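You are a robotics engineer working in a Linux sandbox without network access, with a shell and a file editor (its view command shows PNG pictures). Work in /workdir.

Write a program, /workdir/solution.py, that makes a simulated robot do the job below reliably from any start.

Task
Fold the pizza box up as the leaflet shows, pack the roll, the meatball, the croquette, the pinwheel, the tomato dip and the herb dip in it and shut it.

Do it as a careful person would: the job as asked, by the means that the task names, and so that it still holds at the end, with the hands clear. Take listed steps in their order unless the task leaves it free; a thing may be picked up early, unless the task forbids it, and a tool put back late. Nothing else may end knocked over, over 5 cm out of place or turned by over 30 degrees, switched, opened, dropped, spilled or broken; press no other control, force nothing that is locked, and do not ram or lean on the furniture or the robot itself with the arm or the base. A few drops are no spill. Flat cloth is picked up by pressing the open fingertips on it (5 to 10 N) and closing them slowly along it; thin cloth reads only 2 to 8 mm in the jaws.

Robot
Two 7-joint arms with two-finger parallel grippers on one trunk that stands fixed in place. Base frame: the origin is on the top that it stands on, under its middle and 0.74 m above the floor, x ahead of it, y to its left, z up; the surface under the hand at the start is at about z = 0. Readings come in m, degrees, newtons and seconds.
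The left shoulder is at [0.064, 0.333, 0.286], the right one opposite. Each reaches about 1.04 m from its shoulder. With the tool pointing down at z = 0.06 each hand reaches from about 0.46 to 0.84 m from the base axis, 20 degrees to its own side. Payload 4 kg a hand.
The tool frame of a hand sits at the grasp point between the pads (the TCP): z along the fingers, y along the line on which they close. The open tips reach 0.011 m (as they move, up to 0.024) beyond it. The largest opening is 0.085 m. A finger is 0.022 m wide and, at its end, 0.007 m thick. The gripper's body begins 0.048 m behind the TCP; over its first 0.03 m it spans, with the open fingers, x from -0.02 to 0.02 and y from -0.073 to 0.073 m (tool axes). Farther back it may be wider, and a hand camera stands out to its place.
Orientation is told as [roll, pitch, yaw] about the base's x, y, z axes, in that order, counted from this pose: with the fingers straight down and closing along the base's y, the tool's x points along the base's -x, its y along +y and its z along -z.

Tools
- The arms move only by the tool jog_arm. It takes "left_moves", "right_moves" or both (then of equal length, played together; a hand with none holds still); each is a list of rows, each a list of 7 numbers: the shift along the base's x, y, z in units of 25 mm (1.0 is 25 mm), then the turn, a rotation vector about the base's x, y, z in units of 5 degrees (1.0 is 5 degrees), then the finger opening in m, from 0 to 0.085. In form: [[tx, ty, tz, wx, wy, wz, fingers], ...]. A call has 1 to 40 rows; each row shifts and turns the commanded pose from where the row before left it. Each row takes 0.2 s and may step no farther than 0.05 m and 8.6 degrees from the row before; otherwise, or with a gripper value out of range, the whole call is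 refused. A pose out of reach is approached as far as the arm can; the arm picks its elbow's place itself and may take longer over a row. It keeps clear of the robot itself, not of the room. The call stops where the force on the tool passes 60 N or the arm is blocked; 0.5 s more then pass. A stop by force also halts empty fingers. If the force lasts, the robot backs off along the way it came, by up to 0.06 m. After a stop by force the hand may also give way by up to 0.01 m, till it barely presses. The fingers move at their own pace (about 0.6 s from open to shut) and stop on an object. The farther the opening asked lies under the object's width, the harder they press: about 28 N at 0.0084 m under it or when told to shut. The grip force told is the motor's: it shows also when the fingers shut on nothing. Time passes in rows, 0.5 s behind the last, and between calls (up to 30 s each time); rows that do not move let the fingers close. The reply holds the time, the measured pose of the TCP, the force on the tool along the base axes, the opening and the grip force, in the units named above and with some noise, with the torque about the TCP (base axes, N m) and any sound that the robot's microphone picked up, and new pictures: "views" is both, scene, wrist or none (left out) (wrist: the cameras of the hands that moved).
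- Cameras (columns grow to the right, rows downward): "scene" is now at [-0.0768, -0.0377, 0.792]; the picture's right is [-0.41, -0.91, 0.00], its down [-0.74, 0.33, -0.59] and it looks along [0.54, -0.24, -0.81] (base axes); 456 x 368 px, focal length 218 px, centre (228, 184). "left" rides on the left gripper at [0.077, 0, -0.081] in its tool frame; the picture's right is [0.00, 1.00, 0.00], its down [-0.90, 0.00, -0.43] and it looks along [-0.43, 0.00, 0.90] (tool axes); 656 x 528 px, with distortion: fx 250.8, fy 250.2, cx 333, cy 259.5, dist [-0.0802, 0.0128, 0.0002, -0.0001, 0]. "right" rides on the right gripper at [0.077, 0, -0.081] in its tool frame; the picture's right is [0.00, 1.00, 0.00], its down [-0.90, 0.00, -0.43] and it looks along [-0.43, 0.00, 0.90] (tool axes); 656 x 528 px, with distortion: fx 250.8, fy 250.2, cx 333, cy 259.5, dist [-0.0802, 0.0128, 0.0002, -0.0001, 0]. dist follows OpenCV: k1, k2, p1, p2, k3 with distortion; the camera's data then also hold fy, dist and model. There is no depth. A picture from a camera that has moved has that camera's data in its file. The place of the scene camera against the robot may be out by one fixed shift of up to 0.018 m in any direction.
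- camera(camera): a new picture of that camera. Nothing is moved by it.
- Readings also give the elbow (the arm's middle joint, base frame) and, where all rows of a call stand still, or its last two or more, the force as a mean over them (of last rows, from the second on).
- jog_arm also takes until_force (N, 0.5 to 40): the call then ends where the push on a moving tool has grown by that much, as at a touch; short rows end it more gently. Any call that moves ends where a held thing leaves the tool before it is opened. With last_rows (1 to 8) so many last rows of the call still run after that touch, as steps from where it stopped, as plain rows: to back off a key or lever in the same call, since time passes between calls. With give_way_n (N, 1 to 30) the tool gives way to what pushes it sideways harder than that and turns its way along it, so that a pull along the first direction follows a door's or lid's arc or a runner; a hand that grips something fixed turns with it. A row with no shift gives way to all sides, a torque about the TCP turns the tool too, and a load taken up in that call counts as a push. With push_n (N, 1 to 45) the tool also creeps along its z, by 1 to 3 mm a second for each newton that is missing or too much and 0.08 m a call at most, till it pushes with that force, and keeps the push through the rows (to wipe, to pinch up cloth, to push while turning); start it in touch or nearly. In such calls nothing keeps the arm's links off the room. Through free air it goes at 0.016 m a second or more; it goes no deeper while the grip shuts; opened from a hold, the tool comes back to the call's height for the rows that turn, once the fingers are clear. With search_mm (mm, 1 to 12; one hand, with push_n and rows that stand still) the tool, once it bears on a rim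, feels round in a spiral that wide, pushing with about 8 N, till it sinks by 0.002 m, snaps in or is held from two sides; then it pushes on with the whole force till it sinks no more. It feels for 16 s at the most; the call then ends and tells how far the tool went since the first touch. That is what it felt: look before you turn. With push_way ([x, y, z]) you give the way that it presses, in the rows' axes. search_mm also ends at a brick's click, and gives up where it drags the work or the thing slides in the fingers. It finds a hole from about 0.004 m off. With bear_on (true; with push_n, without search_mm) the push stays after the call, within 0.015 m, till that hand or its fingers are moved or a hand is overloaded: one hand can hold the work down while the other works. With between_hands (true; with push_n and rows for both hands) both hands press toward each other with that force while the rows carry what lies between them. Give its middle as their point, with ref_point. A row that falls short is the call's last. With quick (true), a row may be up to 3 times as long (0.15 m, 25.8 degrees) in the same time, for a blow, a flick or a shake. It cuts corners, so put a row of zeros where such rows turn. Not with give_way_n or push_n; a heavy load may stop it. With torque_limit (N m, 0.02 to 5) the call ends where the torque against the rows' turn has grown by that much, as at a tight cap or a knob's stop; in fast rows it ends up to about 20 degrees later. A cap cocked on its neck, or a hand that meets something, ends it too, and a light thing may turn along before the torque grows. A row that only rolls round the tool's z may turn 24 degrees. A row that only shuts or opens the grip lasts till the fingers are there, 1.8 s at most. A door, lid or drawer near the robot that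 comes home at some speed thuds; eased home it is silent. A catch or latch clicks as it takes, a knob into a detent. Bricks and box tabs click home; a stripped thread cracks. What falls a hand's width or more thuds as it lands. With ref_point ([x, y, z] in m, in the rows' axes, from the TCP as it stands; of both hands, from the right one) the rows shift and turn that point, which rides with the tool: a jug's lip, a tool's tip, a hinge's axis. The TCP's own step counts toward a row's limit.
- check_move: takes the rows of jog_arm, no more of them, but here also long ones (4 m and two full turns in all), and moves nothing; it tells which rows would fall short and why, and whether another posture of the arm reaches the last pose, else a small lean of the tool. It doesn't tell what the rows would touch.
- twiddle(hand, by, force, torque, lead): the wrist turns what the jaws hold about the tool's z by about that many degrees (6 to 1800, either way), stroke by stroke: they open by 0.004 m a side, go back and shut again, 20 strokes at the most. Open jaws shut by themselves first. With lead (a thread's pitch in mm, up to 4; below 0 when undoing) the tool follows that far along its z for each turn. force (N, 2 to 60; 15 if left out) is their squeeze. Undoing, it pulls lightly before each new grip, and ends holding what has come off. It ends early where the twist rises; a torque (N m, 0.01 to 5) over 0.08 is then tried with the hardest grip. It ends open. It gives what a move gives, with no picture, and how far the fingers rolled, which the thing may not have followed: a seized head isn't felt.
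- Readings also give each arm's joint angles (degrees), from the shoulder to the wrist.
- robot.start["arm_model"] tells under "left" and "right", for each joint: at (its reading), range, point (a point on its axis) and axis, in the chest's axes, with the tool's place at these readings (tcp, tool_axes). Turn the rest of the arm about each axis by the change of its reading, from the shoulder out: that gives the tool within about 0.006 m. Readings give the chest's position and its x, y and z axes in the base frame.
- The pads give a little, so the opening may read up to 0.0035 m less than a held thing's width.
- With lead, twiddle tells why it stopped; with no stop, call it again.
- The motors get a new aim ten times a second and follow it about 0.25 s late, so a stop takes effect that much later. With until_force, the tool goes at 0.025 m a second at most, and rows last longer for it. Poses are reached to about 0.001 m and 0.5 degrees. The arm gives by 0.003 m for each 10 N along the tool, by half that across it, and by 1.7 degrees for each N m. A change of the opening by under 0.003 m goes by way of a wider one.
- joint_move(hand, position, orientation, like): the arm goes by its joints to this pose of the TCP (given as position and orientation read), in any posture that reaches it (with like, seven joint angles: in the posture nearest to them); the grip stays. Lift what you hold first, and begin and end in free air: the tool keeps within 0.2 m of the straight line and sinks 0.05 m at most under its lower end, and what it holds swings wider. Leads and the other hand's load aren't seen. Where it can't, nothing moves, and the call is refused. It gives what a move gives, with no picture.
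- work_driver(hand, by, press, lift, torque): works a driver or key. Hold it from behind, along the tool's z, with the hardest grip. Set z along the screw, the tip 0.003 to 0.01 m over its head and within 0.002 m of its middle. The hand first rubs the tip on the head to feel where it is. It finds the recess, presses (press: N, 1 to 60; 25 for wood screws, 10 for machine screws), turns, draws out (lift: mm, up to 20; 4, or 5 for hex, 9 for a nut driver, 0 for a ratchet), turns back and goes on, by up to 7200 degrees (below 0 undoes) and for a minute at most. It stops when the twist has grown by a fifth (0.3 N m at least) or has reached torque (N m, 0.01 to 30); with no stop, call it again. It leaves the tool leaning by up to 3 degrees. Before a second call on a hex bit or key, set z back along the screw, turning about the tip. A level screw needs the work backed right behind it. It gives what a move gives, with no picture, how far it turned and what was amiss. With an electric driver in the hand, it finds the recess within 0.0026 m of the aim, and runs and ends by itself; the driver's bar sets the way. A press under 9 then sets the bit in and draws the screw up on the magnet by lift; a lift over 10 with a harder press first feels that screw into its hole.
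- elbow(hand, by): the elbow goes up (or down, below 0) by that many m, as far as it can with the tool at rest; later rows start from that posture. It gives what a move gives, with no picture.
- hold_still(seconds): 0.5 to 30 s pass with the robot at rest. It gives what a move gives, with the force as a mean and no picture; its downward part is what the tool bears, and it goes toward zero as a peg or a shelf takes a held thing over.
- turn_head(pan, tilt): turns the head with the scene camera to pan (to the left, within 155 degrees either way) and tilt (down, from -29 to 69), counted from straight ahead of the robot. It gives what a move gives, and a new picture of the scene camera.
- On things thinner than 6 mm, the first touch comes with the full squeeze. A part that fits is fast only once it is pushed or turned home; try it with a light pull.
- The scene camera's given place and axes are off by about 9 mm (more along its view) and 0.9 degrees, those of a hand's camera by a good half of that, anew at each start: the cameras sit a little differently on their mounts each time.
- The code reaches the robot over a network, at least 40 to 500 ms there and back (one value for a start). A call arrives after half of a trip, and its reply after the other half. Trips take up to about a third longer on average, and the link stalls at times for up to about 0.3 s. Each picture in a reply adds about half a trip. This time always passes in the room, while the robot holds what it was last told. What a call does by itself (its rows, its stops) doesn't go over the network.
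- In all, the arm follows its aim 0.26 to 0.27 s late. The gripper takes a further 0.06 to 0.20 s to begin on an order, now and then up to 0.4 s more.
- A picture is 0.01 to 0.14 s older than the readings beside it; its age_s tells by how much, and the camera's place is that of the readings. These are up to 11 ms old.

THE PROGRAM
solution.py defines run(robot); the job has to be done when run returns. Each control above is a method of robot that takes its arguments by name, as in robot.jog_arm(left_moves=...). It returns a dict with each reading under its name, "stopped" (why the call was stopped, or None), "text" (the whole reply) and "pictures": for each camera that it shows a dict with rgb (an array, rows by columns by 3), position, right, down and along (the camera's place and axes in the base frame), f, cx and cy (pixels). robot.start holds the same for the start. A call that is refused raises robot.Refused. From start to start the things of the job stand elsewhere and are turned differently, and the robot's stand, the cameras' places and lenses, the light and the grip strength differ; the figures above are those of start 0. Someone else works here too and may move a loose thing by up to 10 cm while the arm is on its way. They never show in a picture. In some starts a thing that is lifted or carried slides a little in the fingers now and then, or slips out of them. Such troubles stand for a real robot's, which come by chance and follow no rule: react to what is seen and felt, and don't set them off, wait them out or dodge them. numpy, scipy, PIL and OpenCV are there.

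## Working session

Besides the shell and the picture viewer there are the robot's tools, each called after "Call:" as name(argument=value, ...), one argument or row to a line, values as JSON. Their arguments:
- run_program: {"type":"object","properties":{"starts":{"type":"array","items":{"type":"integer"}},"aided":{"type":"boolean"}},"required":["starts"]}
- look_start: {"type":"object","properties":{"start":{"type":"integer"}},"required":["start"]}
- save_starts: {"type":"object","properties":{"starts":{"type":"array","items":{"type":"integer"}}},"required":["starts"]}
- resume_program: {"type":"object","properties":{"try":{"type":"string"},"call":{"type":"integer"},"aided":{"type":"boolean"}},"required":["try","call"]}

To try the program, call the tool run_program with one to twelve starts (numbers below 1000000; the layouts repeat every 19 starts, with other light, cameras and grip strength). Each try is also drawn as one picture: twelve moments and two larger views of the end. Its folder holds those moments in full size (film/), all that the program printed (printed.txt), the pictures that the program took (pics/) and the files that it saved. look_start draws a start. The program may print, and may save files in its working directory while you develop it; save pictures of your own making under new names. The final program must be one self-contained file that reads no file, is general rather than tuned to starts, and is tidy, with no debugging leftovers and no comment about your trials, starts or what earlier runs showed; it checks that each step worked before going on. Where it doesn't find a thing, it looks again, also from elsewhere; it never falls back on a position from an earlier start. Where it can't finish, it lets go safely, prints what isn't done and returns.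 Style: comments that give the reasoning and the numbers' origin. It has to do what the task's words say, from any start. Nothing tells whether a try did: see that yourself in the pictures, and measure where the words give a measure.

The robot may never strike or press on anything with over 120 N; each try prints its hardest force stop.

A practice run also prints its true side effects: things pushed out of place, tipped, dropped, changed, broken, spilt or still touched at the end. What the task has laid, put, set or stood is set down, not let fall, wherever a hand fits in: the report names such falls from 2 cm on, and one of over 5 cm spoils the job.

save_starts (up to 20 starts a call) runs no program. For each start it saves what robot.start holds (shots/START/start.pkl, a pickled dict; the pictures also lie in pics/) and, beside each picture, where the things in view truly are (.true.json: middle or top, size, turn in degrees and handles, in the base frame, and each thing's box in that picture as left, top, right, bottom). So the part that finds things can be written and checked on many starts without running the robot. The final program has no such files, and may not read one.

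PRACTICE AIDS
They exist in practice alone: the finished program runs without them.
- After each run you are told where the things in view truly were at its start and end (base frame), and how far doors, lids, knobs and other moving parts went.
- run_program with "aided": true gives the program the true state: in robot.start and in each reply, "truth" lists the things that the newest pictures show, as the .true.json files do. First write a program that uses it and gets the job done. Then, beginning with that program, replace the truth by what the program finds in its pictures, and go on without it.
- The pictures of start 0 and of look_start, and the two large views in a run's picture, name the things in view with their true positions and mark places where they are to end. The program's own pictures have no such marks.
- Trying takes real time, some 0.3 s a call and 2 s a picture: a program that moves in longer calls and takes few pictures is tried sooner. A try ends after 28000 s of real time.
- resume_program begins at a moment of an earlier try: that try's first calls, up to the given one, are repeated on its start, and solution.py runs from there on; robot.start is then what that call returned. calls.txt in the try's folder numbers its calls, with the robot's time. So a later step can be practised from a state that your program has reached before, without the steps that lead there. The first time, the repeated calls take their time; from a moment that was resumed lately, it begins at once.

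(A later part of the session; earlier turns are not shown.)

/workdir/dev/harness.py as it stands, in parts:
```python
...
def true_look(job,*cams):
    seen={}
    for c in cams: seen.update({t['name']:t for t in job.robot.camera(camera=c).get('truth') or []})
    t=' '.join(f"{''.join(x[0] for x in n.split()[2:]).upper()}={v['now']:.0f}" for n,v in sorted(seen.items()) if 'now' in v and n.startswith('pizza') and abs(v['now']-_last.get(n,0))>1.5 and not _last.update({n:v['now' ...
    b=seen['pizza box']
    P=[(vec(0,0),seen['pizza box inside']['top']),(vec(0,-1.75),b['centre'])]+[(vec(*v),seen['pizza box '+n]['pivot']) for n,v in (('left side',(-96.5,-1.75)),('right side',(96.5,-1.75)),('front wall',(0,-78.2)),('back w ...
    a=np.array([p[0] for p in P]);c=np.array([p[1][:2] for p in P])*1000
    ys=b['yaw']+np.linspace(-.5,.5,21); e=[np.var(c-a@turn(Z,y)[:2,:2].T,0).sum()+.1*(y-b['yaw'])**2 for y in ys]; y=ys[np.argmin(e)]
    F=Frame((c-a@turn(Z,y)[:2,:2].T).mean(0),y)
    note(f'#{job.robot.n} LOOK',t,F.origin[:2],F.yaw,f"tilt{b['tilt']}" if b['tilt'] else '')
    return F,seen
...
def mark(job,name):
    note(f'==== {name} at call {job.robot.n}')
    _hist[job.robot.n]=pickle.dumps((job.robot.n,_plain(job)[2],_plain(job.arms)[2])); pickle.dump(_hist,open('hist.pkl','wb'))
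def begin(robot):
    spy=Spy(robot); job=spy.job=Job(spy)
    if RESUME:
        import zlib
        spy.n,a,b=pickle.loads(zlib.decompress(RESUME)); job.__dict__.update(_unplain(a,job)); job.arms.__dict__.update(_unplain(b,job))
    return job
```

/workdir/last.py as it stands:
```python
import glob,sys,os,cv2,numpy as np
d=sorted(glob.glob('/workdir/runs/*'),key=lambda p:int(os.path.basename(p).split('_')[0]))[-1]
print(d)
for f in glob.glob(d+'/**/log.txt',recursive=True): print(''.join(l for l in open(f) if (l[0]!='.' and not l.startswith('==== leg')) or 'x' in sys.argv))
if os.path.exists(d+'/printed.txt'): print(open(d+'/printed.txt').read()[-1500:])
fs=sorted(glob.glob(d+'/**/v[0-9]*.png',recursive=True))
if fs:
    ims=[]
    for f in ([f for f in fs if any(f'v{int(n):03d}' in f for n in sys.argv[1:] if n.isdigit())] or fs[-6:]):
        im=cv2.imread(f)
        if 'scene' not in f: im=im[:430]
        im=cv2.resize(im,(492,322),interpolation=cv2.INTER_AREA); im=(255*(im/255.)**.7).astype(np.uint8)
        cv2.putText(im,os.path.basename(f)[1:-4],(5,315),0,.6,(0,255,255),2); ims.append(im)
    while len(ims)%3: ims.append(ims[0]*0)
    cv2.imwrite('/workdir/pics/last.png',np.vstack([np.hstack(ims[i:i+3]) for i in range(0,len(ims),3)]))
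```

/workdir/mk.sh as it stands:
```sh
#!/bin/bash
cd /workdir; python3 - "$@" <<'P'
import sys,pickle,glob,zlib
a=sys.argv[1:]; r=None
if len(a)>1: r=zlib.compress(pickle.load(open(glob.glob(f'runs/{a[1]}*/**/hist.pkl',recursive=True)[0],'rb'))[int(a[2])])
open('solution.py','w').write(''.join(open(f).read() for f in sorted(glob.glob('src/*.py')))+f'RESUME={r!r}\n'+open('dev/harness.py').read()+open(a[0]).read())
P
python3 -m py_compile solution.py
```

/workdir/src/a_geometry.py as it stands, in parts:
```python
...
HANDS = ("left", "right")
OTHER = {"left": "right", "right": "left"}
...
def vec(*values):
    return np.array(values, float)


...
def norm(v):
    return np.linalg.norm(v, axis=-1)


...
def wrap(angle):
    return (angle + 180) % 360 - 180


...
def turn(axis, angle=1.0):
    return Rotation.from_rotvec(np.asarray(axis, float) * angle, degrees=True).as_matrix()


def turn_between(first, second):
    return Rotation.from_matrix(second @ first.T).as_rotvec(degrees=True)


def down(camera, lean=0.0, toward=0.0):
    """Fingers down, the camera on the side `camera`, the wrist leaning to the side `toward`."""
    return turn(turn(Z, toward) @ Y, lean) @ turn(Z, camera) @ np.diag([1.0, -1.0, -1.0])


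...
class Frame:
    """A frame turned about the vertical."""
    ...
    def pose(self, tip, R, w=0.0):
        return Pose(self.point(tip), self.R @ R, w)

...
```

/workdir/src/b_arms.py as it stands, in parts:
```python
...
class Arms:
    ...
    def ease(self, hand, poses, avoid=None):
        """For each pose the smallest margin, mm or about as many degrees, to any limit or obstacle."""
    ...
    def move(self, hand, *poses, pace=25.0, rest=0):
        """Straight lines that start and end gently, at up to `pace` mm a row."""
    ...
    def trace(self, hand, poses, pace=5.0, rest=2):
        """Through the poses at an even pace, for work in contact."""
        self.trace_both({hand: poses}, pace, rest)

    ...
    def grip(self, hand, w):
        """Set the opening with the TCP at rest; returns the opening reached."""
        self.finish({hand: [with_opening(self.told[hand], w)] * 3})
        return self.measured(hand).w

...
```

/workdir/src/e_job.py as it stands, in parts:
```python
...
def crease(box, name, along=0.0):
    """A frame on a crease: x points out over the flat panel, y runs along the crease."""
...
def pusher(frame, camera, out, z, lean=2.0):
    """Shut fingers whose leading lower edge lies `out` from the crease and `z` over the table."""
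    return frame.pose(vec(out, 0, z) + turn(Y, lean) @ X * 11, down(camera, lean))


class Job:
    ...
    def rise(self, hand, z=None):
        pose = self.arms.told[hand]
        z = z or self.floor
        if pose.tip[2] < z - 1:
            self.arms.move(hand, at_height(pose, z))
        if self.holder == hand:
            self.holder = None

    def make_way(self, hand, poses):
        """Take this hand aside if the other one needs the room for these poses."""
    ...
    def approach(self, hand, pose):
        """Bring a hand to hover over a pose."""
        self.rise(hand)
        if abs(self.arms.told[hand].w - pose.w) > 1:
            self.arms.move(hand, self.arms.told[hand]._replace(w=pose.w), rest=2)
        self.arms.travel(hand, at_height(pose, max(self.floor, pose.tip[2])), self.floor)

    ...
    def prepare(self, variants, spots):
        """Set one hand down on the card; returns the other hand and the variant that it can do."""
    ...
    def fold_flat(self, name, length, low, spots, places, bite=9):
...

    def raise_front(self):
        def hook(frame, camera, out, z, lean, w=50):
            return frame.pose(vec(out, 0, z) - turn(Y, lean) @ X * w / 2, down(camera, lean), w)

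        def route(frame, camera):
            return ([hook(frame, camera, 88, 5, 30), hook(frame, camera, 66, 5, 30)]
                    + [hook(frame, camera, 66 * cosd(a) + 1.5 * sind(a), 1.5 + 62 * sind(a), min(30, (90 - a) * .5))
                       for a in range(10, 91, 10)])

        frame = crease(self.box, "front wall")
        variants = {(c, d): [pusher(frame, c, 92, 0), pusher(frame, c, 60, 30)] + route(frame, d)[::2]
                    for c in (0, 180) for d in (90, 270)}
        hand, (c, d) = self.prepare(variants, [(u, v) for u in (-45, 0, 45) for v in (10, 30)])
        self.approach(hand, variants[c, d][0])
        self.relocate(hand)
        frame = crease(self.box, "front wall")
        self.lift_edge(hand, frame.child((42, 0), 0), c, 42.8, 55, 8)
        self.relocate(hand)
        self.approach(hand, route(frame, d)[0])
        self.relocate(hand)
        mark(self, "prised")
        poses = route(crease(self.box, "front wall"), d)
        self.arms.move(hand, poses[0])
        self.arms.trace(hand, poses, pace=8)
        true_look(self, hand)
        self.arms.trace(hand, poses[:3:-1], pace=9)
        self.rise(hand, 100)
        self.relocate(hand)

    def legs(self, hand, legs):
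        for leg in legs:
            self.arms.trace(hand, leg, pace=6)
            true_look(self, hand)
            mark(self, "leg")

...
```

```bash
cd /workdir && python3 last.py | grep -v -e '^plan' -e press -e 'LOOK  '
```

```text
/workdir/runs/025_start17
#131 LOOK LBE=-34 LS=91 [ 288.9 -111.8] 168.0 
#132 262s lift_edge l[153.7  24.9  -0. ] e[ 0.7 -0.1  1. ] w0.3 F[0.6 0.7 4.1] 
#133 266s lift_edge l[130.1  25.9  28.4] e[8.8 0.9 0. ] w0.3 F[13.7 -1.3  7. ] 
#135 LOOK RS=18 [ 294.1 -111.8] 169.1 
#136 273s fold_flat l[82.7 25.9 20. ] e[5.2 0.9 5.8] w0.3 F[12.5 -2.9 13.9] 
#137 274s fold_flat l[80.3 26.  16.7] e[2.8 1.  6.5] w0.3 F[ 8.3 -2.4 13.3] 
#138 276s fold_flat l[78.4 25.9 13. ] e[0.9 0.9 5. ] w0.3 F[ 5.3 -2.7 11.1] 
#139 LOOK RBE=-73 RFE=-73 RS=159 [ 294.2 -111.8] 169.1 
#142 LOOK RBE=-35 RFE=-35 RS=87 [ 294.2 -111.8] 169.1 
==== rs at call 142
#150 LOOK LFE=-34 [ 292.1 -112.1] 169.4 
#153 LOOK RBE=161 RS=80 [ 292.6 -111.8] 169.3 
#156 LOOK RBE=86 [ 292.6 -111.8] 169.3 
==== ear at call 156
#161 LOOK RFE=160 [ 292.7 -111.3] 169.6 
#164 LOOK RFE=85 RS=77 [ 292.7 -111.3] 169.6 
==== ear at call 164
#177 LOOK LBE=163 LS=84 [ 292.7 -111.3] 169.6 
#180 LOOK LBE=87 [ 292.7 -111.3] 169.6 
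==== ear at call 180
#185 LOOK LFE=162 [ 292.8 -111.2] 169.5 
#188 LOOK LFE=87 [ 292.7 -111.3] 169.5 
==== ear at call 188
#200 412s lift_edge r[  -0.1 -181.2   -0.1] e[-0.1 -1.2  1. ] w0.0 F[-0.2  1.3  5.6] 
#201 417s lift_edge r[  -1.6 -156.4   36.1] e[-1.6 -8.5  4.7] w0.0 F[ -0.7 -11.8   4. ] 
#203 LOOK WT=9 [ 293.3 -116.2] 169.1 
==== prised at call 207
#209 435s raise_front r[ -0.1 -54.7  64.9] e[-0.1  0.   1.4] w50.7 F[-1.  -2.   1.7] 
#210 LOOK FW=80 IW=5 WT=19 [ 293.2 -116.9] 169.0 
#213 LOOK FW=40 IW=2 WT=11 [ 293.3 -116.8] 169.1 
==== fw at call 213
#214 447s run l[ 18.1 -88.4  58.5] e[18.1 71.8 -8.2] w0.3 F[ 0.1  7.9 -5.5]  left hand out of reach, approached as far as the arm can: row 22 (row 22: the arm would meet the other arm; short by 0.0

Traceback (most recent call last):
  File "solution.py", line 657, in run
    a.move(L,S(75,100),S(75,45))
    ~~~~~~^^^^^^^^^^^^^^^^^^^^^^
  File "solution.py", line 274, in move
    self.finish({hand: path + path[-1:] * rest})
    ~~~~~~~~~~~^^^^^^^^^^^^^^^^^^^^^^^^^^^^^^^^^
  File "solution.py", line 290, in finish
    if not self.play(paths):
           ~~~~~~~~~^^^^^^^
  File "solution.py", line 258, in play
    raise Failed("a pose was out of reach")
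<run_path>.Failed: a pose was out of reach
```

```bash
cd /workdir && python3 - <<'P'
s=open('src/e_job.py').read()
b=s.index('    def raise_front')
s=s[:b]+'''    def straighten(self, name, spots):
        def route(along, camera):
            return [pusher(crease(self.box, name, along), camera, out, 22) for out in (22, -2, 15)]

        hand, key = self.prepare({key: route(*key) for key in itertools.product((-30, 30), (0, 180))}, spots)
        self.approach(hand, route(*key)[0])
        self.arms.move(hand, *route(*key))
        self.rise(hand)
        self.relocate(hand)

    def roll_over(self):
        def route(camera):
            frame = crease(self.box, "front wall")
            return [frame.pose((out + 7, 0, z), down(camera)) for out, z in
                    ((75, 45), (40, 62), (0, 70), (-26, 70), (-38, 58), (-38, 42), (-36, 33), (-33, 25), (-27, 20), (-35, 40), (-30, 66), (-10, 95))]

        self.floor = 100
        hand, camera = self.prepare({c: route(c) for c in (90, 270)}, [(u, v) for u in (-45, 0, 45) for v in (10, 30)])
        poses = route(camera)
        self.approach(hand, poses[0])
        self.arms.move(hand, poses[0])
        self.legs(hand, [poses[:5], poses[5:6], poses[6:7], poses[7:8], poses[8:9], poses[9:]])

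'''+s[b:]
open('src/e_job.py','w').write(s)
s=open('last.py').read()
s=s.replace("not l.startswith('==== leg')","not l.startswith(('==== leg','plan')) and ' press ' not in l and 'LOOK  ' not in l")
s=s.replace("[-1500:]","[-300:]")
open('last.py','w').write(s)
P
cat > dev/e6.py <<'P'
def run(robot):
    j=begin(robot); a=j.arms; L,R=HANDS
    spots=[(u,v) for u in (-45,0,45) for v in (-25,25)]
    j.straighten('left side',spots); j.straighten('right side',spots); mark(j,'st')
    j.raise_front(); mark(j,'fw')
    j.roll_over(); mark(j,'rolled')
P
./mk.sh dev/e6.py 025 188
```

```text
(no output)
```

Call:
resume_program(
  try="025_start17",
  call=188,
  aided=true,
)

```text
start 17: the program crashed; ended at 441 s after 26 calls; force stops 0; side effects: pizza box is still touched; picture: runs/026_start17/film.png
truly, at the start (base frame, m): pizza box middle [0.24, -0.305, 0.002], turned 121.0 degrees; roll middle [0.348, -0.679, 0.019], turned -20.0 degrees; pizza box inside top [0.238, -0.306, 0.003], turned 121.0 degrees; meatball middle [0.367, -0.609, 0.019], turned -20.0 degrees; croquette middle [0.271, -0.658, 0.017], turned -20.0 degrees; pinwheel middle [0.29, -0.588, 0.014], turned -20.0 degrees; tomato dip middle [0.362, -0.007, 0.015], turned 10.0 degrees; herb dip middle [0.12, -0.059, 0.015], turned 151.0 degrees; baking tray middle [0.319, -0.633, 0.006], turned 75.0 degrees; pizza box leaflet middle [-0.071, -0.66, 0.133], turned 105.0 degrees; pizza box left lid wing middle [0.131, -0.495, 0.002], turned to 0.0 degrees (shut 90.0, open 0.0); pin wheel middle [0.3, 0.11, 0.006], turned -79.0 degrees; pizza box left back ear middle [0.217, -0.454, 0.002], turned to 0.0 degrees (shut 90.0, open 0.0); pizza box inner wall middle [0.363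, -0.232, 0.002], turned to 0.0 degrees (shut 90.0, open 0.0); pin wheel middle [0.3, 0.2, 0.006], turned -90.0 degrees; pizza box wall top middle [0.343, -0.243, 0.002], turned to -0.0 degrees (shut 90.0, open 0.0)
truly, at the end (base frame, m): pizza box middle [0.294, -0.11, 0.001], turned 170.0 degrees; roll middle [0.348, -0.679, 0.019], turned -20.0 degrees; pizza box inside top [0.293, -0.112, 0.003], turned 170.0 degrees; meatball middle [0.367, -0.609, 0.019], turned -20.0 degrees; croquette middle [0.271, -0.658, 0.017], turned -20.0 degrees; pinwheel middle [0.29, -0.588, 0.014], turned -20.0 degrees; tomato dip middle [0.388, 0.119, 0.015], turned 10.0 degrees; herb dip middle [0.388, 0.21, 0.015], turned 151.0 degrees; pizza box right back ear middle [0.207, -0.17, 0.022], turned to 85.9 degrees (shut 90.0, open 0.0); pizza box right side middle [0.198, -0.092, 0.022], turned to 87.4 degrees (shut 90.0, open 0.0); pizza box back wall middle [0.276, -0.205, 0.001], turned to 0.3 degrees (shut 90.0, open 0.0); pizza box inner wall middle [0.319, 0.031, 0.002], turned to -0.0 degrees (shut 90.0, open 0.0); pin wheel middle [0.3, 0.11, 0.006], turned -79.0 degrees; pizza box right front ear middle [0.236, -0.023, 0.023], turned to 85.3 degrees (shut 90.0, open 0.0); pizza box wall top middle [0.315, 0.008, 0.002], turned to 0.0 degrees (shut 90.0, open 0.0); pizza box front wall middle [0.311, -0.015, 0.002], turned to 0.1 degrees (shut 90.0, open 0.0)
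truly, parts that move: pizza box left lid wing turns from 90 (shut) to 0 (open) degrees: 0 at the start, 0 to 0 on the way, 0 at the end; pizza box left back ear turns from 90 (shut) to 0 (open) degrees: 0 at the start, -33.8 to 162.7 on the way, 86.9 at the end; pizza box inner wall turns from 90 (shut) to 0 (open) degrees: 0 at the start, 0 to 0 on the way, -0 at the end; pizza box wall top turns from 90 (shut) to 0 (open) degrees: -0 at the start, -0 to -0 on the way, 0 at the end; pizza box left side turns from 90 (shut) to 0 (open) degrees: 90.9 at the start, 84.3 to 91.4 on the way, 91.3 at the end; pizza box right side turns from 90 (shut) to 0 (open) degrees: 0.2 at the start, 0.2 to 159 on the way, 87.4 at the end; pizza box left front ear turns from 90 (shut) to 0 (open) degrees: -33.8 at the start, -33.8 to 161.9 on the way, 86.8 at the end; pizza box back wall turns from 90 (shut) to 0 (open) degrees: 0.2 at the start, 0 to 0.3 on the way, 0.3 at the end
Traceback (most recent call last):
  File "solution.py", line 675, in run
    j.raise_front(); mark(j,'fw')
    ~~~~~~~~~~~~~^^
  File "solution.py", line 542, in raise_front
    self.relocate(hand)
    ~~~~~~~~~~~~~^^^^^^
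  File "solution.py", line 645, in _relocate
    def _relocate(self,hand): self.box=true_look(self,hand)[0]
                                       ~~~~~~~~~^^^^^^^^^^^
  File "solution.py", line 639, in true_look
    P=[(vec(0,0),seen['pizza box inside']['top']),(vec(0,-1.75),b['centre'])]+[(vec(*v),seen['pizza box '+n]['pivot']) for n,v in (('left side',(-96.5,-1.75)),('right side',(96.5,-1.75)),('front wall',(0,-78.2)),('back wall',(0,74.7))) if 'pizza box '+n in seen]
                 ~~~~^^^^^^^^^^^^^^^^^^^^
KeyError: 'pizza box inside'
```

```bash
cd /workdir && python3 last.py
```

```text
/workdir/runs/026_start17
#192 LOOK LBE=87 LS=91 RBE=86 RFE=85 RS=77 [ 292.9 -111.3] 169.4 
#204 LOOK RS=87 [ 293.1 -111.1] 169.6 
==== st at call 204

nside']['top']),(vec(0,-1.75),b['centre'])]+[(vec(*v),seen['pizza box '+n]['pivot']) for n,v in (('left side',(-96.5,-1.75)),('right side',(96.5,-1.75)),('front wall',(0,-78.2)),('back wall',(0,74.7))) if 'pizza box '+n in seen]
                 ~~~~^^^^^^^^^^^^^^^^^^^^
KeyError: 'pizza box inside'
```

```bash
cd /workdir && python3 - <<'P'
s=open('dev/harness.py').read()
s=s.replace("    for c in cams: seen.update({t['name']:t for t in job.robot.camera(camera=c).get('truth') or []})","    for c in cams+('scene','left','right'):\n        if c in cams and not seen or 'pizza box inside' not in seen or 'pizza box' not in seen or c in cams[1:] and len(seen)<99 and not seen.update({c:{}}) and list(seen).count(c)==1 and not seen.get('done'+c) and not seen.update({'done'+c:{1:1}}): seen.update({t['name']:t for t in job.robot.camera(camera=c).get('truth') or []})")
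open('dev/harness.py','w').write(s)
P
cat > dev/e6.py <<'P'
def run(robot):
    j=begin(robot); a=j.arms; L,R=HANDS
    j.raise_front(); mark(j,'fw')
    j.roll_over(); mark(j,'rolled')
P
./mk.sh dev/e6.py 026 204
```

```text
(no output)
```

Call:
resume_program(
  try="026_start17",
  call=204,
  aided=true,
)

```text
start 17: the program ran to its end; ended at 499 s after 42 calls; force stops 0; side effects: pizza box is still touched; picture: runs/027_start17/film.png
truly, at the start (base frame, m): pizza box middle [0.24, -0.305, 0.002], turned 121.0 degrees; roll middle [0.348, -0.679, 0.019], turned -20.0 degrees; pizza box inside top [0.238, -0.306, 0.003], turned 121.0 degrees; meatball middle [0.367, -0.609, 0.019], turned -20.0 degrees; croquette middle [0.271, -0.658, 0.017], turned -20.0 degrees; pinwheel middle [0.29, -0.588, 0.014], turned -20.0 degrees; tomato dip middle [0.362, -0.007, 0.015], turned 10.0 degrees; herb dip middle [0.12, -0.059, 0.015], turned 151.0 degrees; baking tray middle [0.319, -0.633, 0.006], turned 75.0 degrees; pizza box leaflet middle [-0.071, -0.66, 0.133], turned 105.0 degrees; pizza box left lid wing middle [0.131, -0.495, 0.002], turned to 0.0 degrees (shut 90.0, open 0.0); pin wheel middle [0.3, 0.11, 0.006], turned -79.0 degrees; pizza box left back ear middle [0.217, -0.454, 0.002], turned to 0.0 degrees (shut 90.0, open 0.0); pizza box inner wall middle [0.363, -0.232, 0.002], turned to 0.0 degrees (shut 90.0, open 0.0); pin wheel middle [0.3, 0.2, 0.006], turned -90.0 degrees; pizza box wall top middle [0.343, -0.243, 0.002], turned to -0.0 degrees (shut 90.0, open 0.0)
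truly, at the end (base frame, m): pizza box middle [0.294, -0.114, 0.001], turned 169.0 degrees; pizza box inside top [0.294, -0.116, 0.003], turned 169.0 degrees; meatball middle [0.367, -0.609, 0.019], turned -20.0 degrees; croquette middle [0.271, -0.658, 0.017], turned -20.0 degrees; pinwheel middle [0.29, -0.588, 0.014], turned -20.0 degrees; tomato dip middle [0.388, 0.119, 0.015], turned 10.0 degrees; herb dip middle [0.388, 0.21, 0.015], turned 151.0 degrees; pizza box right back ear middle [0.207, -0.174, 0.022], turned to 85.8 degrees (shut 90.0, open 0.0); pizza box right side middle [0.198, -0.096, 0.022], turned to 87.4 degrees (shut 90.0, open 0.0); pizza box inner wall middle [0.311, -0.027, 0.054], turned to 22.5 degrees (shut 90.0, open 0.0); pizza box wall top middle [0.313, -0.015, 0.035], turned to 55.6 degrees (shut 90.0, open 0.0); pizza box back wall middle [0.276, -0.209, 0.001], turned to 0.3 degrees (shut 90.0, open 0.0); pizza box front wall middle [0.311, -0.026, 0.017], turned to 49.6 degrees (shut 90.0, open 0.0); pizza box right front ear middle [0.237, -0.027, 0.023], turned to 85.3 degrees (shut 90.0, open 0.0); pizza box left front ear middle [0.378, -0.055, 0.021], turned to 87.0 degrees (shut 90.0, open 0.0); pizza box left back ear middle [0.352, -0.201, 0.021], turned to 86.8 degrees (shut 90.0, open 0.0)
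truly, parts that move: pizza box left lid wing turns from 90 (shut) to 0 (open) degrees: 0 at the start, 0 to 0 on the way, 0 at the end; pizza box left back ear turns from 90 (shut) to 0 (open) degrees: 0 at the start, 0 to 86.9 on the way, 86.8 at the end; pizza box inner wall turns from 90 (shut) to 0 (open) degrees: 0 at the start, -0.4 to 49.6 on the way, 22.5 at the end; pizza box wall top turns from 90 (shut) to 0 (open) degrees: -0 at the start, -0 to 98.4 on the way, 55.6 at the end; pizza box right side turns from 90 (shut) to 0 (open) degrees: 77 at the start, 77 to 90.3 on the way, 87.4 at the end; pizza box right front ear turns from 90 (shut) to 0 (open) degrees: 85.3 at the start, 85.2 to 91.2 on the way, 85.3 at the end; pizza box left front ear turns from 90 (shut) to 0 (open) degrees: 86.8 at the start, 86.8 to 90.9 on the way, 87 at the end; pizza box front wall turns from 90 (shut) to 0 (open) degrees: 0.1 at the start, 0.1 to 90.8 on the way, 49.6 at the end
```

```bash
cd /workdir && python3 last.py
```

```text
/workdir/runs/027_start17
#215 LOOK LFE=87 RBE=86 RFE=85 RS=87 [ 293.3 -111.2] 169.8 
#216 444s lift_edge r[  -1.2 -180.6   -0.1] e[-1.2 -0.6  1. ] w0.0 F[-0.2  1.5  3.9] 
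#217 448s lift_edge r[  -2.3 -155.4   35.3] e[-2.3 -7.5  3.9] w0.0 F[-1.9 -9.6  4.2] 
#219 LOOK WT=12 [ 293.3 -115. ] 169.1 
==== prised at call 223
#225 466s raise_front r[  0.6 -54.8  65.5] e[ 0.6 -0.1  2. ] w50.8 F[-0.9 -2.   2.6] 
#226 LOOK FW=77 IW=6 LFE=89 RFE=88 WT=24 [ 293.3 -115.8] 169.1 
#229 LOOK FW=38 IW=2 LFE=87 RFE=85 WT=14 [ 293.5 -115.8] 169.1 
==== fw at call 229
#235 487s legs r[ -0.2 -50.4  60.2] e[-0.2 -3.2  2.2] w0.0 F[ 0.2 -3.8  2.9] 
#236 LOOK FW=91 IW=12 LS=90 RFE=91 WT=50 [ 293.7 -116.1] 169.1 
#237 489s legs r[ -0.2 -46.3  45.1] e[-0.2  0.9  3.1] w0.0 F[-0.2  0.6  4. ] 
#238 LOOK FW=89 WT=78 [ 293.7 -116.1] 169.1 
#239 491s legs r[ -0.2 -48.3  35. ] e[-0.2  0.9  2. ] w0.0 F[-2.1  0.8  6.5] 
#240 LOOK FW=87 RFE=89 RS=90 WT=98 [ 293.7 -116.1] 169.1 
#241 492s legs r[ -0.3 -50.7  28.6] e[-0.3  1.5  3.6] w0.0 F[-0.1  2.9  7.2] 
#242 LOOK IW=29 [ 293.7 -116.1] 169.1 
#243 494s legs r[ -0.2 -53.4  24.1] e[-0.2  4.8  4.1] w0.0 F[-1.1  6.9 11.8] 
#244 LOOK IW=50 [ 293.7 -116.1] 169.1 
#246 LOOK FW=50 IW=22 RFE=85 RS=87 WT=56 [ 293.7 -116. ] 169.3 
==== rolled at call 246
```

```bash
cd /workdir
cat > dev/e6.py <<'P'
def run(robot):
    j=begin(robot); a=j.arms; L,R=HANDS
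    fr=crease(j.box,'front wall')
    c=min((90,270),key=lambda c:norm(turn_between(a.told[R].R,fr.R@down(c))))
    def G(o,z,lean,w): return fr.pose(vec(o,0,z)-turn(Y,lean)@X*w/2,down(c,lean),w)
    a.move(R,G(50,90,30,70),G(50,25,30,70))
    j.legs(R,[[G(25,27,30,70),G(2,35,30,70)],[G(2,35,30,w) for w in range(66,35,-5)]+[G(2,32,15,33)],[G(2,27,5,30)],[G(2,20,0,24)],[G(2,15,0,17)],[G(2,15,0,12)],[G(0,15,0,7)],[G(-3,15,0,0)],[G(10,15,0,28)]])
P
./mk.sh dev/e6.py 027 246
```

```text
(no output)
```

Call:
resume_program(
  try="027_start17",
  call=246,
  aided=true,
)

```text
start 17: the program ran to its end; ended at 524 s after 22 calls; force stops 0; side effects: pizza box is still touched; pizza box inner is still touched; picture: runs/028_start17/film.png
truly, at the start (base frame, m): pizza box middle [0.24, -0.305, 0.002], turned 121.0 degrees; roll middle [0.348, -0.679, 0.019], turned -20.0 degrees; pizza box inside top [0.238, -0.306, 0.003], turned 121.0 degrees; meatball middle [0.367, -0.609, 0.019], turned -20.0 degrees; croquette middle [0.271, -0.658, 0.017], turned -20.0 degrees; pinwheel middle [0.29, -0.588, 0.014], turned -20.0 degrees; tomato dip middle [0.362, -0.007, 0.015], turned 10.0 degrees; herb dip middle [0.12, -0.059, 0.015], turned 151.0 degrees; baking tray middle [0.319, -0.633, 0.006], turned 75.0 degrees; pizza box leaflet middle [-0.071, -0.66, 0.133], turned 105.0 degrees; pizza box left lid wing middle [0.131, -0.495, 0.002], turned to 0.0 degrees (shut 90.0, open 0.0); pin wheel middle [0.3, 0.11, 0.006], turned -79.0 degrees; pizza box left back ear middle [0.217, -0.454, 0.002], turned to 0.0 degrees (shut 90.0, open 0.0); pizza box inner wall middle [0.363, -0.232, 0.002], turned to 0.0 degrees (shut 90.0, open 0.0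); pin wheel middle [0.3, 0.2, 0.006], turned -90.0 degrees; pizza box wall top middle [0.343, -0.243, 0.002], turned to -0.0 degrees (shut 90.0, open 0.0)
truly, at the end (base frame, m): pizza box middle [0.294, -0.11, 0.002], turned 169.0 degrees; roll middle [0.348, -0.679, 0.019], turned -20.0 degrees; pizza box inside top [0.294, -0.112, 0.003], turned 169.0 degrees; meatball middle [0.367, -0.609, 0.019], turned -20.0 degrees; croquette middle [0.271, -0.658, 0.017], turned -20.0 degrees; pinwheel middle [0.29, -0.588, 0.014], turned -20.0 degrees; tomato dip middle [0.388, 0.119, 0.015], turned 10.0 degrees; herb dip middle [0.388, 0.21, 0.015], turned 151.0 degrees; pizza box wall top middle [0.308, -0.037, 0.042], turned to 89.3 degrees (shut 90.0, open 0.0); pizza box inner wall middle [0.305, -0.051, 0.026], turned to 59.3 degrees (shut 90.0, open 0.0); pizza box front wall middle [0.308, -0.034, 0.022], turned to 87.6 degrees (shut 90.0, open 0.0); pizza box right back ear middle [0.208, -0.17, 0.022], turned to 85.8 degrees (shut 90.0, open 0.0); pizza box right side middle [0.199, -0.093, 0.022], turned to 89.1 degrees (shut 90.0, open 0.0); pizza box right front ear middle [0.237, -0.025, 0.022], turned to 89.4 degrees (shut 90.0, open 0.0); pizza box back wall middle [0.277, -0.205, 0.002], turned to 0.0 degrees (shut 90.0, open 0.0); pizza box left side middle [0.389, -0.128, 0.022], turned to 90.1 degrees (shut 90.0, open 0.0)
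truly, parts that move: pizza box left lid wing turns from 90 (shut) to 0 (open) degrees: 0 at the start, 0 to 0 on the way, 0 at the end; pizza box left back ear turns from 90 (shut) to 0 (open) degrees: 0 at the start, 0 to 86.9 on the way, 86.8 at the end; pizza box inner wall turns from 90 (shut) to 0 (open) degrees: 0 at the start, -0.4 to 70 on the way, 59.3 at the end; pizza box wall top turns from 90 (shut) to 0 (open) degrees: -0 at the start, -0 to 98.4 on the way, 89.3 at the end; pizza box left side turns from 90 (shut) to 0 (open) degrees: 91.3 at the start, 90.1 to 91.3 on the way, 90.1 at the end; pizza box right side turns from 90 (shut) to 0 (open) degrees: 87.4 at the start, 86.6 to 90.3 on the way, 89.1 at the end; pizza box back wall turns from 90 (shut) to 0 (open) degrees: 0.2 at the start, 0 to 0.3 on the way, 0 at the end; pizza box left front ear turns from 90 (shut) to 0 (open) degrees: 86.8 at the start, 86.8 to 90.9 on the way, 89.2 at the end
```

```bash
cd /workdir && python3 last.py
```

```text
/workdir/runs/028_start17
#248 505s legs r[ -0.5 -50.9  52.1] e[-0.5 -1.  -0.4] w70.6 F[-1.8 -2.6 -1.7] 
#250 LOOK FW=85 IW=22 LBE=87 LS=90 RBE=86 RFE=89 RS=87 WT=56 [ 293.7 -116.1] 169.1 
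#251 509s legs r[  0.1 -64.4  37.4] e[ 0.1 -0.1  1.2] w33.7 F[ 1.4 -1.4  0.8] 
#252 LOOK FW=87 IW=27 WT=72 [ 293.7 -116.3] 169.1 
#253 511s legs r[  0.5 -65.9  29.1] e[ 0.5 -0.6  0.8] w31.0 F[-1.  -1.3  2.5] 
#254 LOOK IW=34 RS=88 WT=88 [ 293.7 -116.4] 169.4 
#255 513s legs r[  0.8 -67.8  23.1] e[0.8 0.4 3.1] w24.6 F[1.  0.4 2.1]  stopped in row 4 (right hand): the held thing left the tool; the commanded pose is now the measured one
#256 514s legs r[  0.5 -68.5  22.1] e[ 0.5 -0.3  2.1] w23.8 F[2.  1.7 5.6] 
#257 LOOK IW=45 RS=90 WT=98 [ 293.7 -116.8] 169.3 
#258 516s legs r[ -0.7 -70.5  16.4] e[-0.7  1.2  1.4] w19.3 F[0.1 0.  1.5]  stopped in row 4 (right hand): the held thing left the tool; the commanded pose is now the measured one
#259 517s legs r[ -0.4 -70.4  16.3] e[-0.4  1.3  1.3] w19.3 F[-1.2  0.1  2.4] 
#260 LOOK IW=60 [ 293.9 -115.9] 169.2 
#261 519s legs r[  0.7 -72.5  16.5] e[0.7 1.7 1.5] w18.7 F[-0.8  1.3  6.1] 
#262 LOOK IW=67 WT=92 [ 293.7 -114.3] 169.5 
#263 520s legs r[  0.9 -72.7  16.5] e[0.9 2.  1.5] w18.3 F[ 0.8 -0.9  5.2] 
#265 522s legs r[  0.9 -73.5  16.5] e[0.9 1.7 1.5] w18.3 F[-0.8  2.2  5.6] 
#266 LOOK IW=70 WT=90 [ 293.7 -113.6] 169.6 
#267 524s legs r[  0.5 -73.2  15.6] e[0.5 1.  0.6] w27.9 F[0.8 1.  2.5] 
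#268 LOOK IW=59 [ 293.7 -112.1] 169.5 
```

```bash
cd /workdir && cat > dev/e6.py <<'P'
def run(robot):
    j=begin(robot); a=j.arms; L,R=HANDS
    fr=crease(j.box,'front wall')
    c=min((90,270),key=lambda c:norm(turn_between(a.told[R].R,fr.R@down(c))))
    def G(o,z,lean,w): return fr.pose(vec(o,0,z)-turn(Y,lean)@X*w/2,down(c,lean),w)
    j.legs(R,[[G(2,9,0,24)],[G(2,11,0,17)],[G(1,14,0,10)],[G(-3,17,0,0)],[G(-3,20,0,0)],[G(-3,14,0,0)],[G(-3,9,0,0)],[G(10,13,0,28)],[G(10,70,0,28)]])
P
./mk.sh dev/e6.py 028 257
```

```text
(no output)
```

Call:
resume_program(
  try="028_start17",
  call=257,
  aided=true,
)

```text
start 17: the program ran to its end; ended at 531 s after 18 calls; force stops 0; side effects: pizza box is still touched; picture: runs/029_start17/film.png
truly, at the start (base frame, m): pizza box middle [0.24, -0.305, 0.002], turned 121.0 degrees; roll middle [0.348, -0.679, 0.019], turned -20.0 degrees; pizza box inside top [0.238, -0.306, 0.003], turned 121.0 degrees; meatball middle [0.367, -0.609, 0.019], turned -20.0 degrees; croquette middle [0.271, -0.658, 0.017], turned -20.0 degrees; pinwheel middle [0.29, -0.588, 0.014], turned -20.0 degrees; tomato dip middle [0.362, -0.007, 0.015], turned 10.0 degrees; herb dip middle [0.12, -0.059, 0.015], turned 151.0 degrees; baking tray middle [0.319, -0.633, 0.006], turned 75.0 degrees; pizza box leaflet middle [-0.071, -0.66, 0.133], turned 105.0 degrees; pizza box left lid wing middle [0.131, -0.495, 0.002], turned to 0.0 degrees (shut 90.0, open 0.0); pin wheel middle [0.3, 0.11, 0.006], turned -79.0 degrees; pizza box left back ear middle [0.217, -0.454, 0.002], turned to 0.0 degrees (shut 90.0, open 0.0); pizza box inner wall middle [0.363, -0.232, 0.002], turned to 0.0 degrees (shut 90.0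, open 0.0); pin wheel middle [0.3, 0.2, 0.006], turned -90.0 degrees; pizza box wall top middle [0.343, -0.243, 0.002], turned to -0.0 degrees (shut 90.0, open 0.0)
truly, at the end (base frame, m): pizza box middle [0.294, -0.113, 0.002], turned 169.0 degrees; pizza box inside top [0.294, -0.115, 0.003], turned 169.0 degrees; meatball middle [0.367, -0.609, 0.019], turned -20.0 degrees; croquette middle [0.271, -0.658, 0.017], turned -20.0 degrees; tomato dip middle [0.388, 0.119, 0.015], turned 10.0 degrees; herb dip middle [0.388, 0.21, 0.015], turned 151.0 degrees; pizza box right back ear middle [0.208, -0.173, 0.022], turned to 85.7 degrees (shut 90.0, open 0.0); pizza box right side middle [0.199, -0.095, 0.022], turned to 89.6 degrees (shut 90.0, open 0.0); pizza box wall top middle [0.308, -0.041, 0.042], turned to 77.3 degrees (shut 90.0, open 0.0); pizza box inner wall middle [0.307, -0.044, 0.023], turned to 101.4 degrees (shut 90.0, open 0.0); pizza box front wall middle [0.309, -0.037, 0.022], turned to 89.4 degrees (shut 90.0, open 0.0); pizza box back wall middle [0.276, -0.208, 0.002], turned to 0.0 degrees (shut 90.0, open 0.0); pizza box left front ear middle [0.378, -0.054, 0.021], turned to 89.5 degrees (shut 90.0, open 0.0); pizza box right front ear middle [0.238, -0.027, 0.022], turned to 89.5 degrees (shut 90.0, open 0.0); pizza box left side middle [0.389, -0.131, 0.022], turned to 90.0 degrees (shut 90.0, open 0.0); pizza box left back ear middle [0.353, -0.2, 0.021], turned to 86.6 degrees (shut 90.0, open 0.0)
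truly, parts that move: pizza box left lid wing turns from 90 (shut) to 0 (open) degrees: 0 at the start, 0 to 0 on the way, 0 at the end; pizza box left back ear turns from 90 (shut) to 0 (open) degrees: 0 at the start, 0 to 86.8 on the way, 86.6 at the end; pizza box inner wall turns from 90 (shut) to 0 (open) degrees: 0 at the start, 0 to 109 on the way, 101.4 at the end; pizza box wall top turns from 90 (shut) to 0 (open) degrees: -0 at the start, -0 to 97.9 on the way, 77.3 at the end; pizza box right back ear turns from 90 (shut) to 0 (open) degrees: 85.8 at the start, 85.7 to 85.8 on the way, 85.7 at the end; pizza box right side turns from 90 (shut) to 0 (open) degrees: 87.4 at the start, 86.7 to 90 on the way, 89.6 at the end; pizza box back wall turns from 90 (shut) to 0 (open) degrees: 0.3 at the start, 0 to 2.2 on the way, 0 at the end; pizza box front wall turns from 90 (shut) to 0 (open) degrees: 49.6 at the start, 49.5 to 90 on the way, 89.4 at the end
```

```bash
cd /workdir && python3 last.py
```

```text
/workdir/runs/029_start17
#258 516s legs r[ -0.6 -67.8  10.3] e[-0.6  0.4  1.3] w23.6 F[0.1 2.6 5.1] 
#259 LOOK FW=88 IW=57 LBE=87 LFE=89 LS=90 RBE=86 RFE=89 RS=90 WT=98 [ 293.7 -116.8] 169.3 
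#260 517s legs r[ -0.5 -70.7  11. ] e[-0.5  1.   0. ] w21.1 F[0.1 3.  0.1] 
#261 LOOK IW=66 WT=93 [ 294.1 -114.9] 169.6 
#262 519s legs r[ -0.2 -72.3  13.7] e[-0.2  1.9 -0.3] w18.4 F[-0.8  2.9  0.1] 
#263 LOOK IW=80 WT=84 [ 294.1 -114.3] 169.6 tilt1
#264 521s legs r[ -0.8 -76.3  15.6] e[-0.8 -1.1 -1.4] w9.3 F[-1.1 -1.6 -2.9] 
#265 LOOK FW=90 IW=109 WT=71 [ 294.1 -114.8] 169.1 tilt2
#266 522s legs r[ -0.4 -75.4  17.7] e[-0.4 -0.2 -2.3] w9.3 F[-0.2  0.4 -4.3] 
#267 LOOK BW=2 [ 293.7 -114.9] 169.4 tilt2
#268 524s legs r[ -0.8 -76.1  12.7] e[-0.8 -0.9 -1.3] w9.3 F[-0.7 -1.8 -2. ] 
#269 LOOK BW=0 WT=73 [ 294.1 -114.8] 169.1 
#270 526s legs r[ -0.7 -76.2  11.2] e[-0.7 -1.   2.2] w9.3 F[ 0.8 -0.7  7.1] 
#271 LOOK IW=107 [ 293.7 -114.8] 169.3 
#273 LOOK IW=102 WT=76 [ 293.9 -114.8] 169.2 
```

```bash
cd /workdir
cat > dev/e6.py <<'P'
def run(robot):
    j=begin(robot); a=j.arms; L,R=HANDS
    fr=crease(j.box,'front wall')
    c=min((90,270),key=lambda c:norm(turn_between(a.told[R].R,fr.R@down(c))))
    def G(o,z,lean,w): return fr.pose(vec(o,0,z)-turn(Y,lean)@X*w/2,down(c,lean),w)
    a.move(R,G(-4,70,0,0),G(-4,48,0,0))
    j.legs(R,[[G(-4,40,0,0)],[G(-4,35,0,0)],[G(-4,70,0,0)]])
    mark(j,'home'); j.floor=75
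    j.fold_flat('left wing',32,8,[(u,v) for u in (0,45) for v in (160,210)],(-15,15)); mark(j,'lw')
    j.fold_flat('right wing',32,10,[(u,v) for u in (0,-45) for v in (160,210)],(-15,15)); mark(j,'rw')
    j.fold_flat('flap',32,12,[(u,v) for u in (-30,0,30) for v in (150,180)],(-25,0,25)); mark(j,'flap')
P
./mk.sh dev/e6.py 029 275
```

```text
(no output)
```

Call:
resume_program(
  try="029_start17",
  call=275,
  aided=true,
)

```text
start 17: the program crashed; ended at 584 s after 28 calls; force stops 0; side effects: pizza box lid is still touched; picture: runs/030_start17/film.png
truly, at the start (base frame, m): pizza box middle [0.24, -0.305, 0.002], turned 121.0 degrees; roll middle [0.348, -0.679, 0.019], turned -20.0 degrees; pizza box inside top [0.238, -0.306, 0.003], turned 121.0 degrees; meatball middle [0.367, -0.609, 0.019], turned -20.0 degrees; croquette middle [0.271, -0.658, 0.017], turned -20.0 degrees; pinwheel middle [0.29, -0.588, 0.014], turned -20.0 degrees; tomato dip middle [0.362, -0.007, 0.015], turned 10.0 degrees; herb dip middle [0.12, -0.059, 0.015], turned 151.0 degrees; baking tray middle [0.319, -0.633, 0.006], turned 75.0 degrees; pizza box leaflet middle [-0.071, -0.66, 0.133], turned 105.0 degrees; pizza box left lid wing middle [0.131, -0.495, 0.002], turned to 0.0 degrees (shut 90.0, open 0.0); pin wheel middle [0.3, 0.11, 0.006], turned -79.0 degrees; pizza box left back ear middle [0.217, -0.454, 0.002], turned to 0.0 degrees (shut 90.0, open 0.0); pizza box inner wall middle [0.363, -0.232, 0.002], turned to 0.0 degrees (shut 90.0, open 0.0); pin wheel middle [0.3, 0.2, 0.006], turned -90.0 degrees; pizza box wall top middle [0.343, -0.243, 0.002], turned to -0.0 degrees (shut 90.0, open 0.0)
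truly, at the end (base frame, m): pizza box middle [0.295, -0.114, 0.002], turned 169.0 degrees; pizza box inside top [0.294, -0.116, 0.003], turned 169.0 degrees; meatball middle [0.367, -0.609, 0.019], turned -20.0 degrees; pinwheel middle [0.29, -0.588, 0.014], turned -20.0 degrees; tomato dip middle [0.388, 0.119, 0.015], turned 10.0 degrees; pizza box lid middle [0.259, -0.299, 0.001], turned to 0.2 degrees (shut 90.0, open 0.0); pizza box right lid wing middle [0.154, -0.282, 0.002], turned to 0.7 degrees (shut 90.0, open 0.0); pizza box left lid wing middle [0.349, -0.319, 0.017], turned to 90.2 degrees (shut 90.0, open 0.0); pizza box back wall middle [0.276, -0.209, 0.002], turned to -0.2 degrees (shut 90.0, open 0.0); pizza box right back ear middle [0.208, -0.174, 0.022], turned to 85.7 degrees (shut 90.0, open 0.0); pizza box lid flap middle [0.243, -0.385, 0.002], turned to 0.2 degrees (shut 90.0, open 0.0); pizza box left back ear middle [0.353, -0.201, 0.021], turned to 86.6 degrees (shut 90.0, open 0.0); pizza box right side middle [0.2, -0.096, 0.022], turned to 89.5 degrees (shut 90.0, open 0.0); pizza box left side middle [0.389, -0.132, 0.022], turned to 90.0 degrees (shut 90.0, open 0.0); pizza box right front ear middle [0.238, -0.029, 0.022], turned to 89.5 degrees (shut 90.0, open 0.0); pizza box inner wall middle [0.308, -0.046, 0.023], turned to 94.3 degrees (shut 90.0, open 0.0)
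truly, parts that move: pizza box left lid wing turns from 90 (shut) to 0 (open) degrees: 0 at the start, 0 to 166.6 on the way, 90.2 at the end; pizza box left back ear turns from 90 (shut) to 0 (open) degrees: 0 at the start, 0 to 86.8 on the way, 86.6 at the end; pizza box inner wall turns from 90 (shut) to 0 (open) degrees: 0 at the start, 0 to 109 on the way, 94.3 at the end; pizza box wall top turns from 90 (shut) to 0 (open) degrees: -0 at the start, -0 to 97.9 on the way, 84.7 at the end; pizza box front wall turns from 90 (shut) to 0 (open) degrees: 87.9 at the start, 87.9 to 90 on the way, 89.3 at the end; pizza box right back ear turns from 90 (shut) to 0 (open) degrees: 85.8 at the start, 85.7 to 85.8 on the way, 85.7 at the end; pizza box right side turns from 90 (shut) to 0 (open) degrees: 90 at the start, 89.5 to 90 on the way, 89.5 at the end; pizza box right front ear turns from 90 (shut) to 0 (open) degrees: 89.4 at the start, 89.4 to 89.6 on the way, 89.5 at the end
Traceback (most recent call last):
  File "solution.py", line 681, in run
    j.fold_flat('right wing',32,10,[(u,v) for u in (0,-45) for v in (160,210)],(-15,15)); mark(j,'rw')
    ~~~~~~~~~~~^^^^^^^^^^^^^^^^^^^^^^^^^^^^^^^^^^^^^^^^^^^^^^^^^^^^^^^^^^^^^^^^^^^^^^^^^
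  File "solution.py", line 488, in fold_flat
    hand, (along, camera) = self.prepare(variants, spots)
                            ~~~~~~~~~~~~^^^^^^^^^^^^^^^^^
  File "solution.py", line 450, in prepare
    raise Failed("the arms cannot reach this fold together")
<run_path>.Failed: the arms cannot reach this fold together
```

```bash
cd /workdir && python3 last.py
```

```text
/workdir/runs/030_start17
#277 534s legs r[ -0.2 -74.7  43.3] e[-0.2 -0.5  3.3] w0.0 F[1.3 1.7 7.3]  heard: click, click
#278 LOOK FW=89 IW=98 LBE=87 LS=90 RBE=86 RFE=90 RS=90 WT=81 [ 294.1 -114.6] 169.1 
#279 536s legs r[ -0.3 -74.9  42.8] e[-0.3 -0.7  7.8] w0.0 F[ 4.   3.3 18.4] 
#280 LOOK IW=95 WT=84 [ 294.1 -114.6] 169.1 
==== home at call 282
#294 568s lift_edge r[-140.   183.    -0.2] e[ 1.  -0.   0.9] w0.0 F[1.  1.2 2.2] 
#295 571s lift_edge r[-121.7  182.5   26.7] e[-9.2 -0.5  4.5] w0.0 F[-11.4   2.2   7.2] 
#297 LOOK LLW=24 [ 294.  -115.6] 169.2 
#298 578s fold_flat r[-81.7 182.   10.3] e[-1.3 -1.   2.7] w0.0 F[-2.1  2.5  3.2] 
#299 580s fold_flat r[-80.8 182.    7.3] e[-0.3 -1.   1.9] w0.0 F[-1.4  1.4  3.5] 
#300 LOOK LLW=167 [ 294.  -115.8] 169.2 
#303 LOOK LLW=90 [ 294.2 -115.8] 169.1 
==== lw at call 303

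e 488, in fold_flat
    hand, (along, camera) = self.prepare(variants, spots)
                            ~~~~~~~~~~~~^^^^^^^^^^^^^^^^^
  File "solution.py", line 450, in prepare
    raise Failed("the arms cannot reach this fold together")
<run_path>.Failed: the arms cannot reach this fold together
```

```bash
cd /workdir
python3 - <<'P'
s=open('src/e_job.py').read()
b=s.index('    def raise_front')
s=s[:b]+'''    def carry_box(self, goal):
        start, arms = self.box, self.arms
        frames = [Frame(start.origin + (goal.origin - start.origin) * t, start.yaw + wrap(goal.yaw - start.yaw) * t)
                  for t in np.linspace(0, 1, 8)]
        routes = {(hand, camera): [frame.pose((0, -74.8, 15), down(camera)) for frame in frames]
                  for hand in HANDS for camera in (0, 180)}
        hand, camera = max(routes, key=lambda key: arms.ease(key[0], routes[key]).min())
        route = routes[hand, camera]
        self.rise(OTHER[hand])
        self.make_way(OTHER[hand], route)
        self.approach(hand, route[0]._replace(w=34))
        arms.move(hand, route[0]._replace(w=34))
        arms.grip(hand, 0)
        arms.trace(hand, route, pace=10)
        arms.grip(hand, 26)
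        self.rise(hand)
        self.relocate(hand)

'''+s[b:]
open('src/e_job.py','w').write(s)
P
cat > dev/e6.py <<'P'
def run(robot):
    j=begin(robot); a=j.arms; L,R=HANDS
    j.carry_box(Frame((285,-50),197)); mark(j,'moved')
    j.fold_flat('right wing',32,6.5,[(u,v) for u in (0,-45) for v in (160,210)],(-15,15)); mark(j,'rw')
    j.fold_flat('flap',32,8,[(u,v) for u in (-30,0,30) for v in (150,180)],(-25,0,25)); mark(j,'flap')
P
./mk.sh dev/e6.py 030 303
```

```text
(no output)
```

Call:
resume_program(
  try="030_start17",
  call=303,
  aided=true,
)

```text
start 17: the program ran to its end; ended at 689 s after 51 calls; force stops 0; side effects: pizza box lid is still touched; picture: runs/031_start17/film.png
truly, at the start (base frame, m): pizza box middle [0.24, -0.305, 0.002], turned 121.0 degrees; roll middle [0.348, -0.679, 0.019], turned -20.0 degrees; pizza box inside top [0.238, -0.306, 0.003], turned 121.0 degrees; meatball middle [0.367, -0.609, 0.019], turned -20.0 degrees; croquette middle [0.271, -0.658, 0.017], turned -20.0 degrees; pinwheel middle [0.29, -0.588, 0.014], turned -20.0 degrees; tomato dip middle [0.362, -0.007, 0.015], turned 10.0 degrees; herb dip middle [0.12, -0.059, 0.015], turned 151.0 degrees; baking tray middle [0.319, -0.633, 0.006], turned 75.0 degrees; pizza box leaflet middle [-0.071, -0.66, 0.133], turned 105.0 degrees; pizza box left lid wing middle [0.131, -0.495, 0.002], turned to 0.0 degrees (shut 90.0, open 0.0); pin wheel middle [0.3, 0.11, 0.006], turned -79.0 degrees; pizza box left back ear middle [0.217, -0.454, 0.002], turned to 0.0 degrees (shut 90.0, open 0.0); pizza box inner wall middle [0.363, -0.232, 0.002], turned to 0.0 degrees (shut 90.0, open 0.0); pin wheel middle [0.3, 0.2, 0.006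], turned -90.0 degrees; pizza box wall top middle [0.343, -0.243, 0.002], turned to -0.0 degrees (shut 90.0, open 0.0)
truly, at the end (base frame, m): pizza box middle [0.284, -0.048, 0.002], turned -163.0 degrees; pizza box inside top [0.284, -0.05, 0.003], turned -163.0 degrees; pinwheel middle [0.29, -0.588, 0.014], turned -20.0 degrees; tomato dip middle [0.388, 0.119, 0.015], turned 10.0 degrees; herb dip middle [0.388, 0.21, 0.015], turned 151.0 degrees; pizza box lid middle [0.339, -0.228, 0.001], turned to 0.3 degrees (shut 90.0, open 0.0); pizza box right lid wing middle [0.252, -0.258, 0.016], turned to 92.3 degrees (shut 90.0, open 0.0); pizza box back wall middle [0.312, -0.141, 0.001], turned to -0.3 degrees (shut 90.0, open 0.0); pizza box lid flap middle [0.36, -0.296, 0.017], turned to 91.4 degrees (shut 90.0, open 0.0); pizza box right back ear middle [0.235, -0.142, 0.022], turned to 85.6 degrees (shut 90.0, open 0.0); pizza box left lid wing middle [0.428, -0.204, 0.017], turned to 90.2 degrees (shut 90.0, open 0.0); pizza box left back ear middle [0.376, -0.098, 0.021], turned to 86.5 degrees (shut 90.0, open 0.0); pizza box right side middle [0.191, -0.077, 0.022], turned to 89.4 degrees (shut 90.0, open 0.0); pizza box left side middle [0.376, -0.02, 0.022], turned to 89.9 degrees (shut 90.0, open 0.0); pizza box inner wall middle [0.263, 0.018, 0.023], turned to 94.3 degrees (shut 90.0, open 0.0); pizza box wall top middle [0.262, 0.022, 0.042], turned to 84.6 degrees (shut 90.0, open 0.0)
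truly, parts that move: pizza box left lid wing turns from 90 (shut) to 0 (open) degrees: 0 at the start, 0 to 166.6 on the way, 90.2 at the end; pizza box left back ear turns from 90 (shut) to 0 (open) degrees: 0 at the start, 0 to 86.6 on the way, 86.5 at the end; pizza box inner wall turns from 90 (shut) to 0 (open) degrees: 0 at the start, 0 to 101.4 on the way, 94.3 at the end; pizza box wall top turns from 90 (shut) to 0 (open) degrees: -0 at the start, -0 to 85.1 on the way, 84.6 at the end; pizza box right back ear turns from 90 (shut) to 0 (open) degrees: 85.7 at the start, 85.6 to 85.7 on the way, 85.6 at the end; pizza box right side turns from 90 (shut) to 0 (open) degrees: 89.6 at the start, 89.4 to 89.6 on the way, 89.4 at the end; pizza box front wall turns from 90 (shut) to 0 (open) degrees: 89.4 at the start, 89.2 to 89.4 on the way, 89.3 at the end; pizza box back wall turns from 90 (shut) to 0 (open) degrees: 0 at the start, -0.3 to 0 on the way, -0.3 at the end
```

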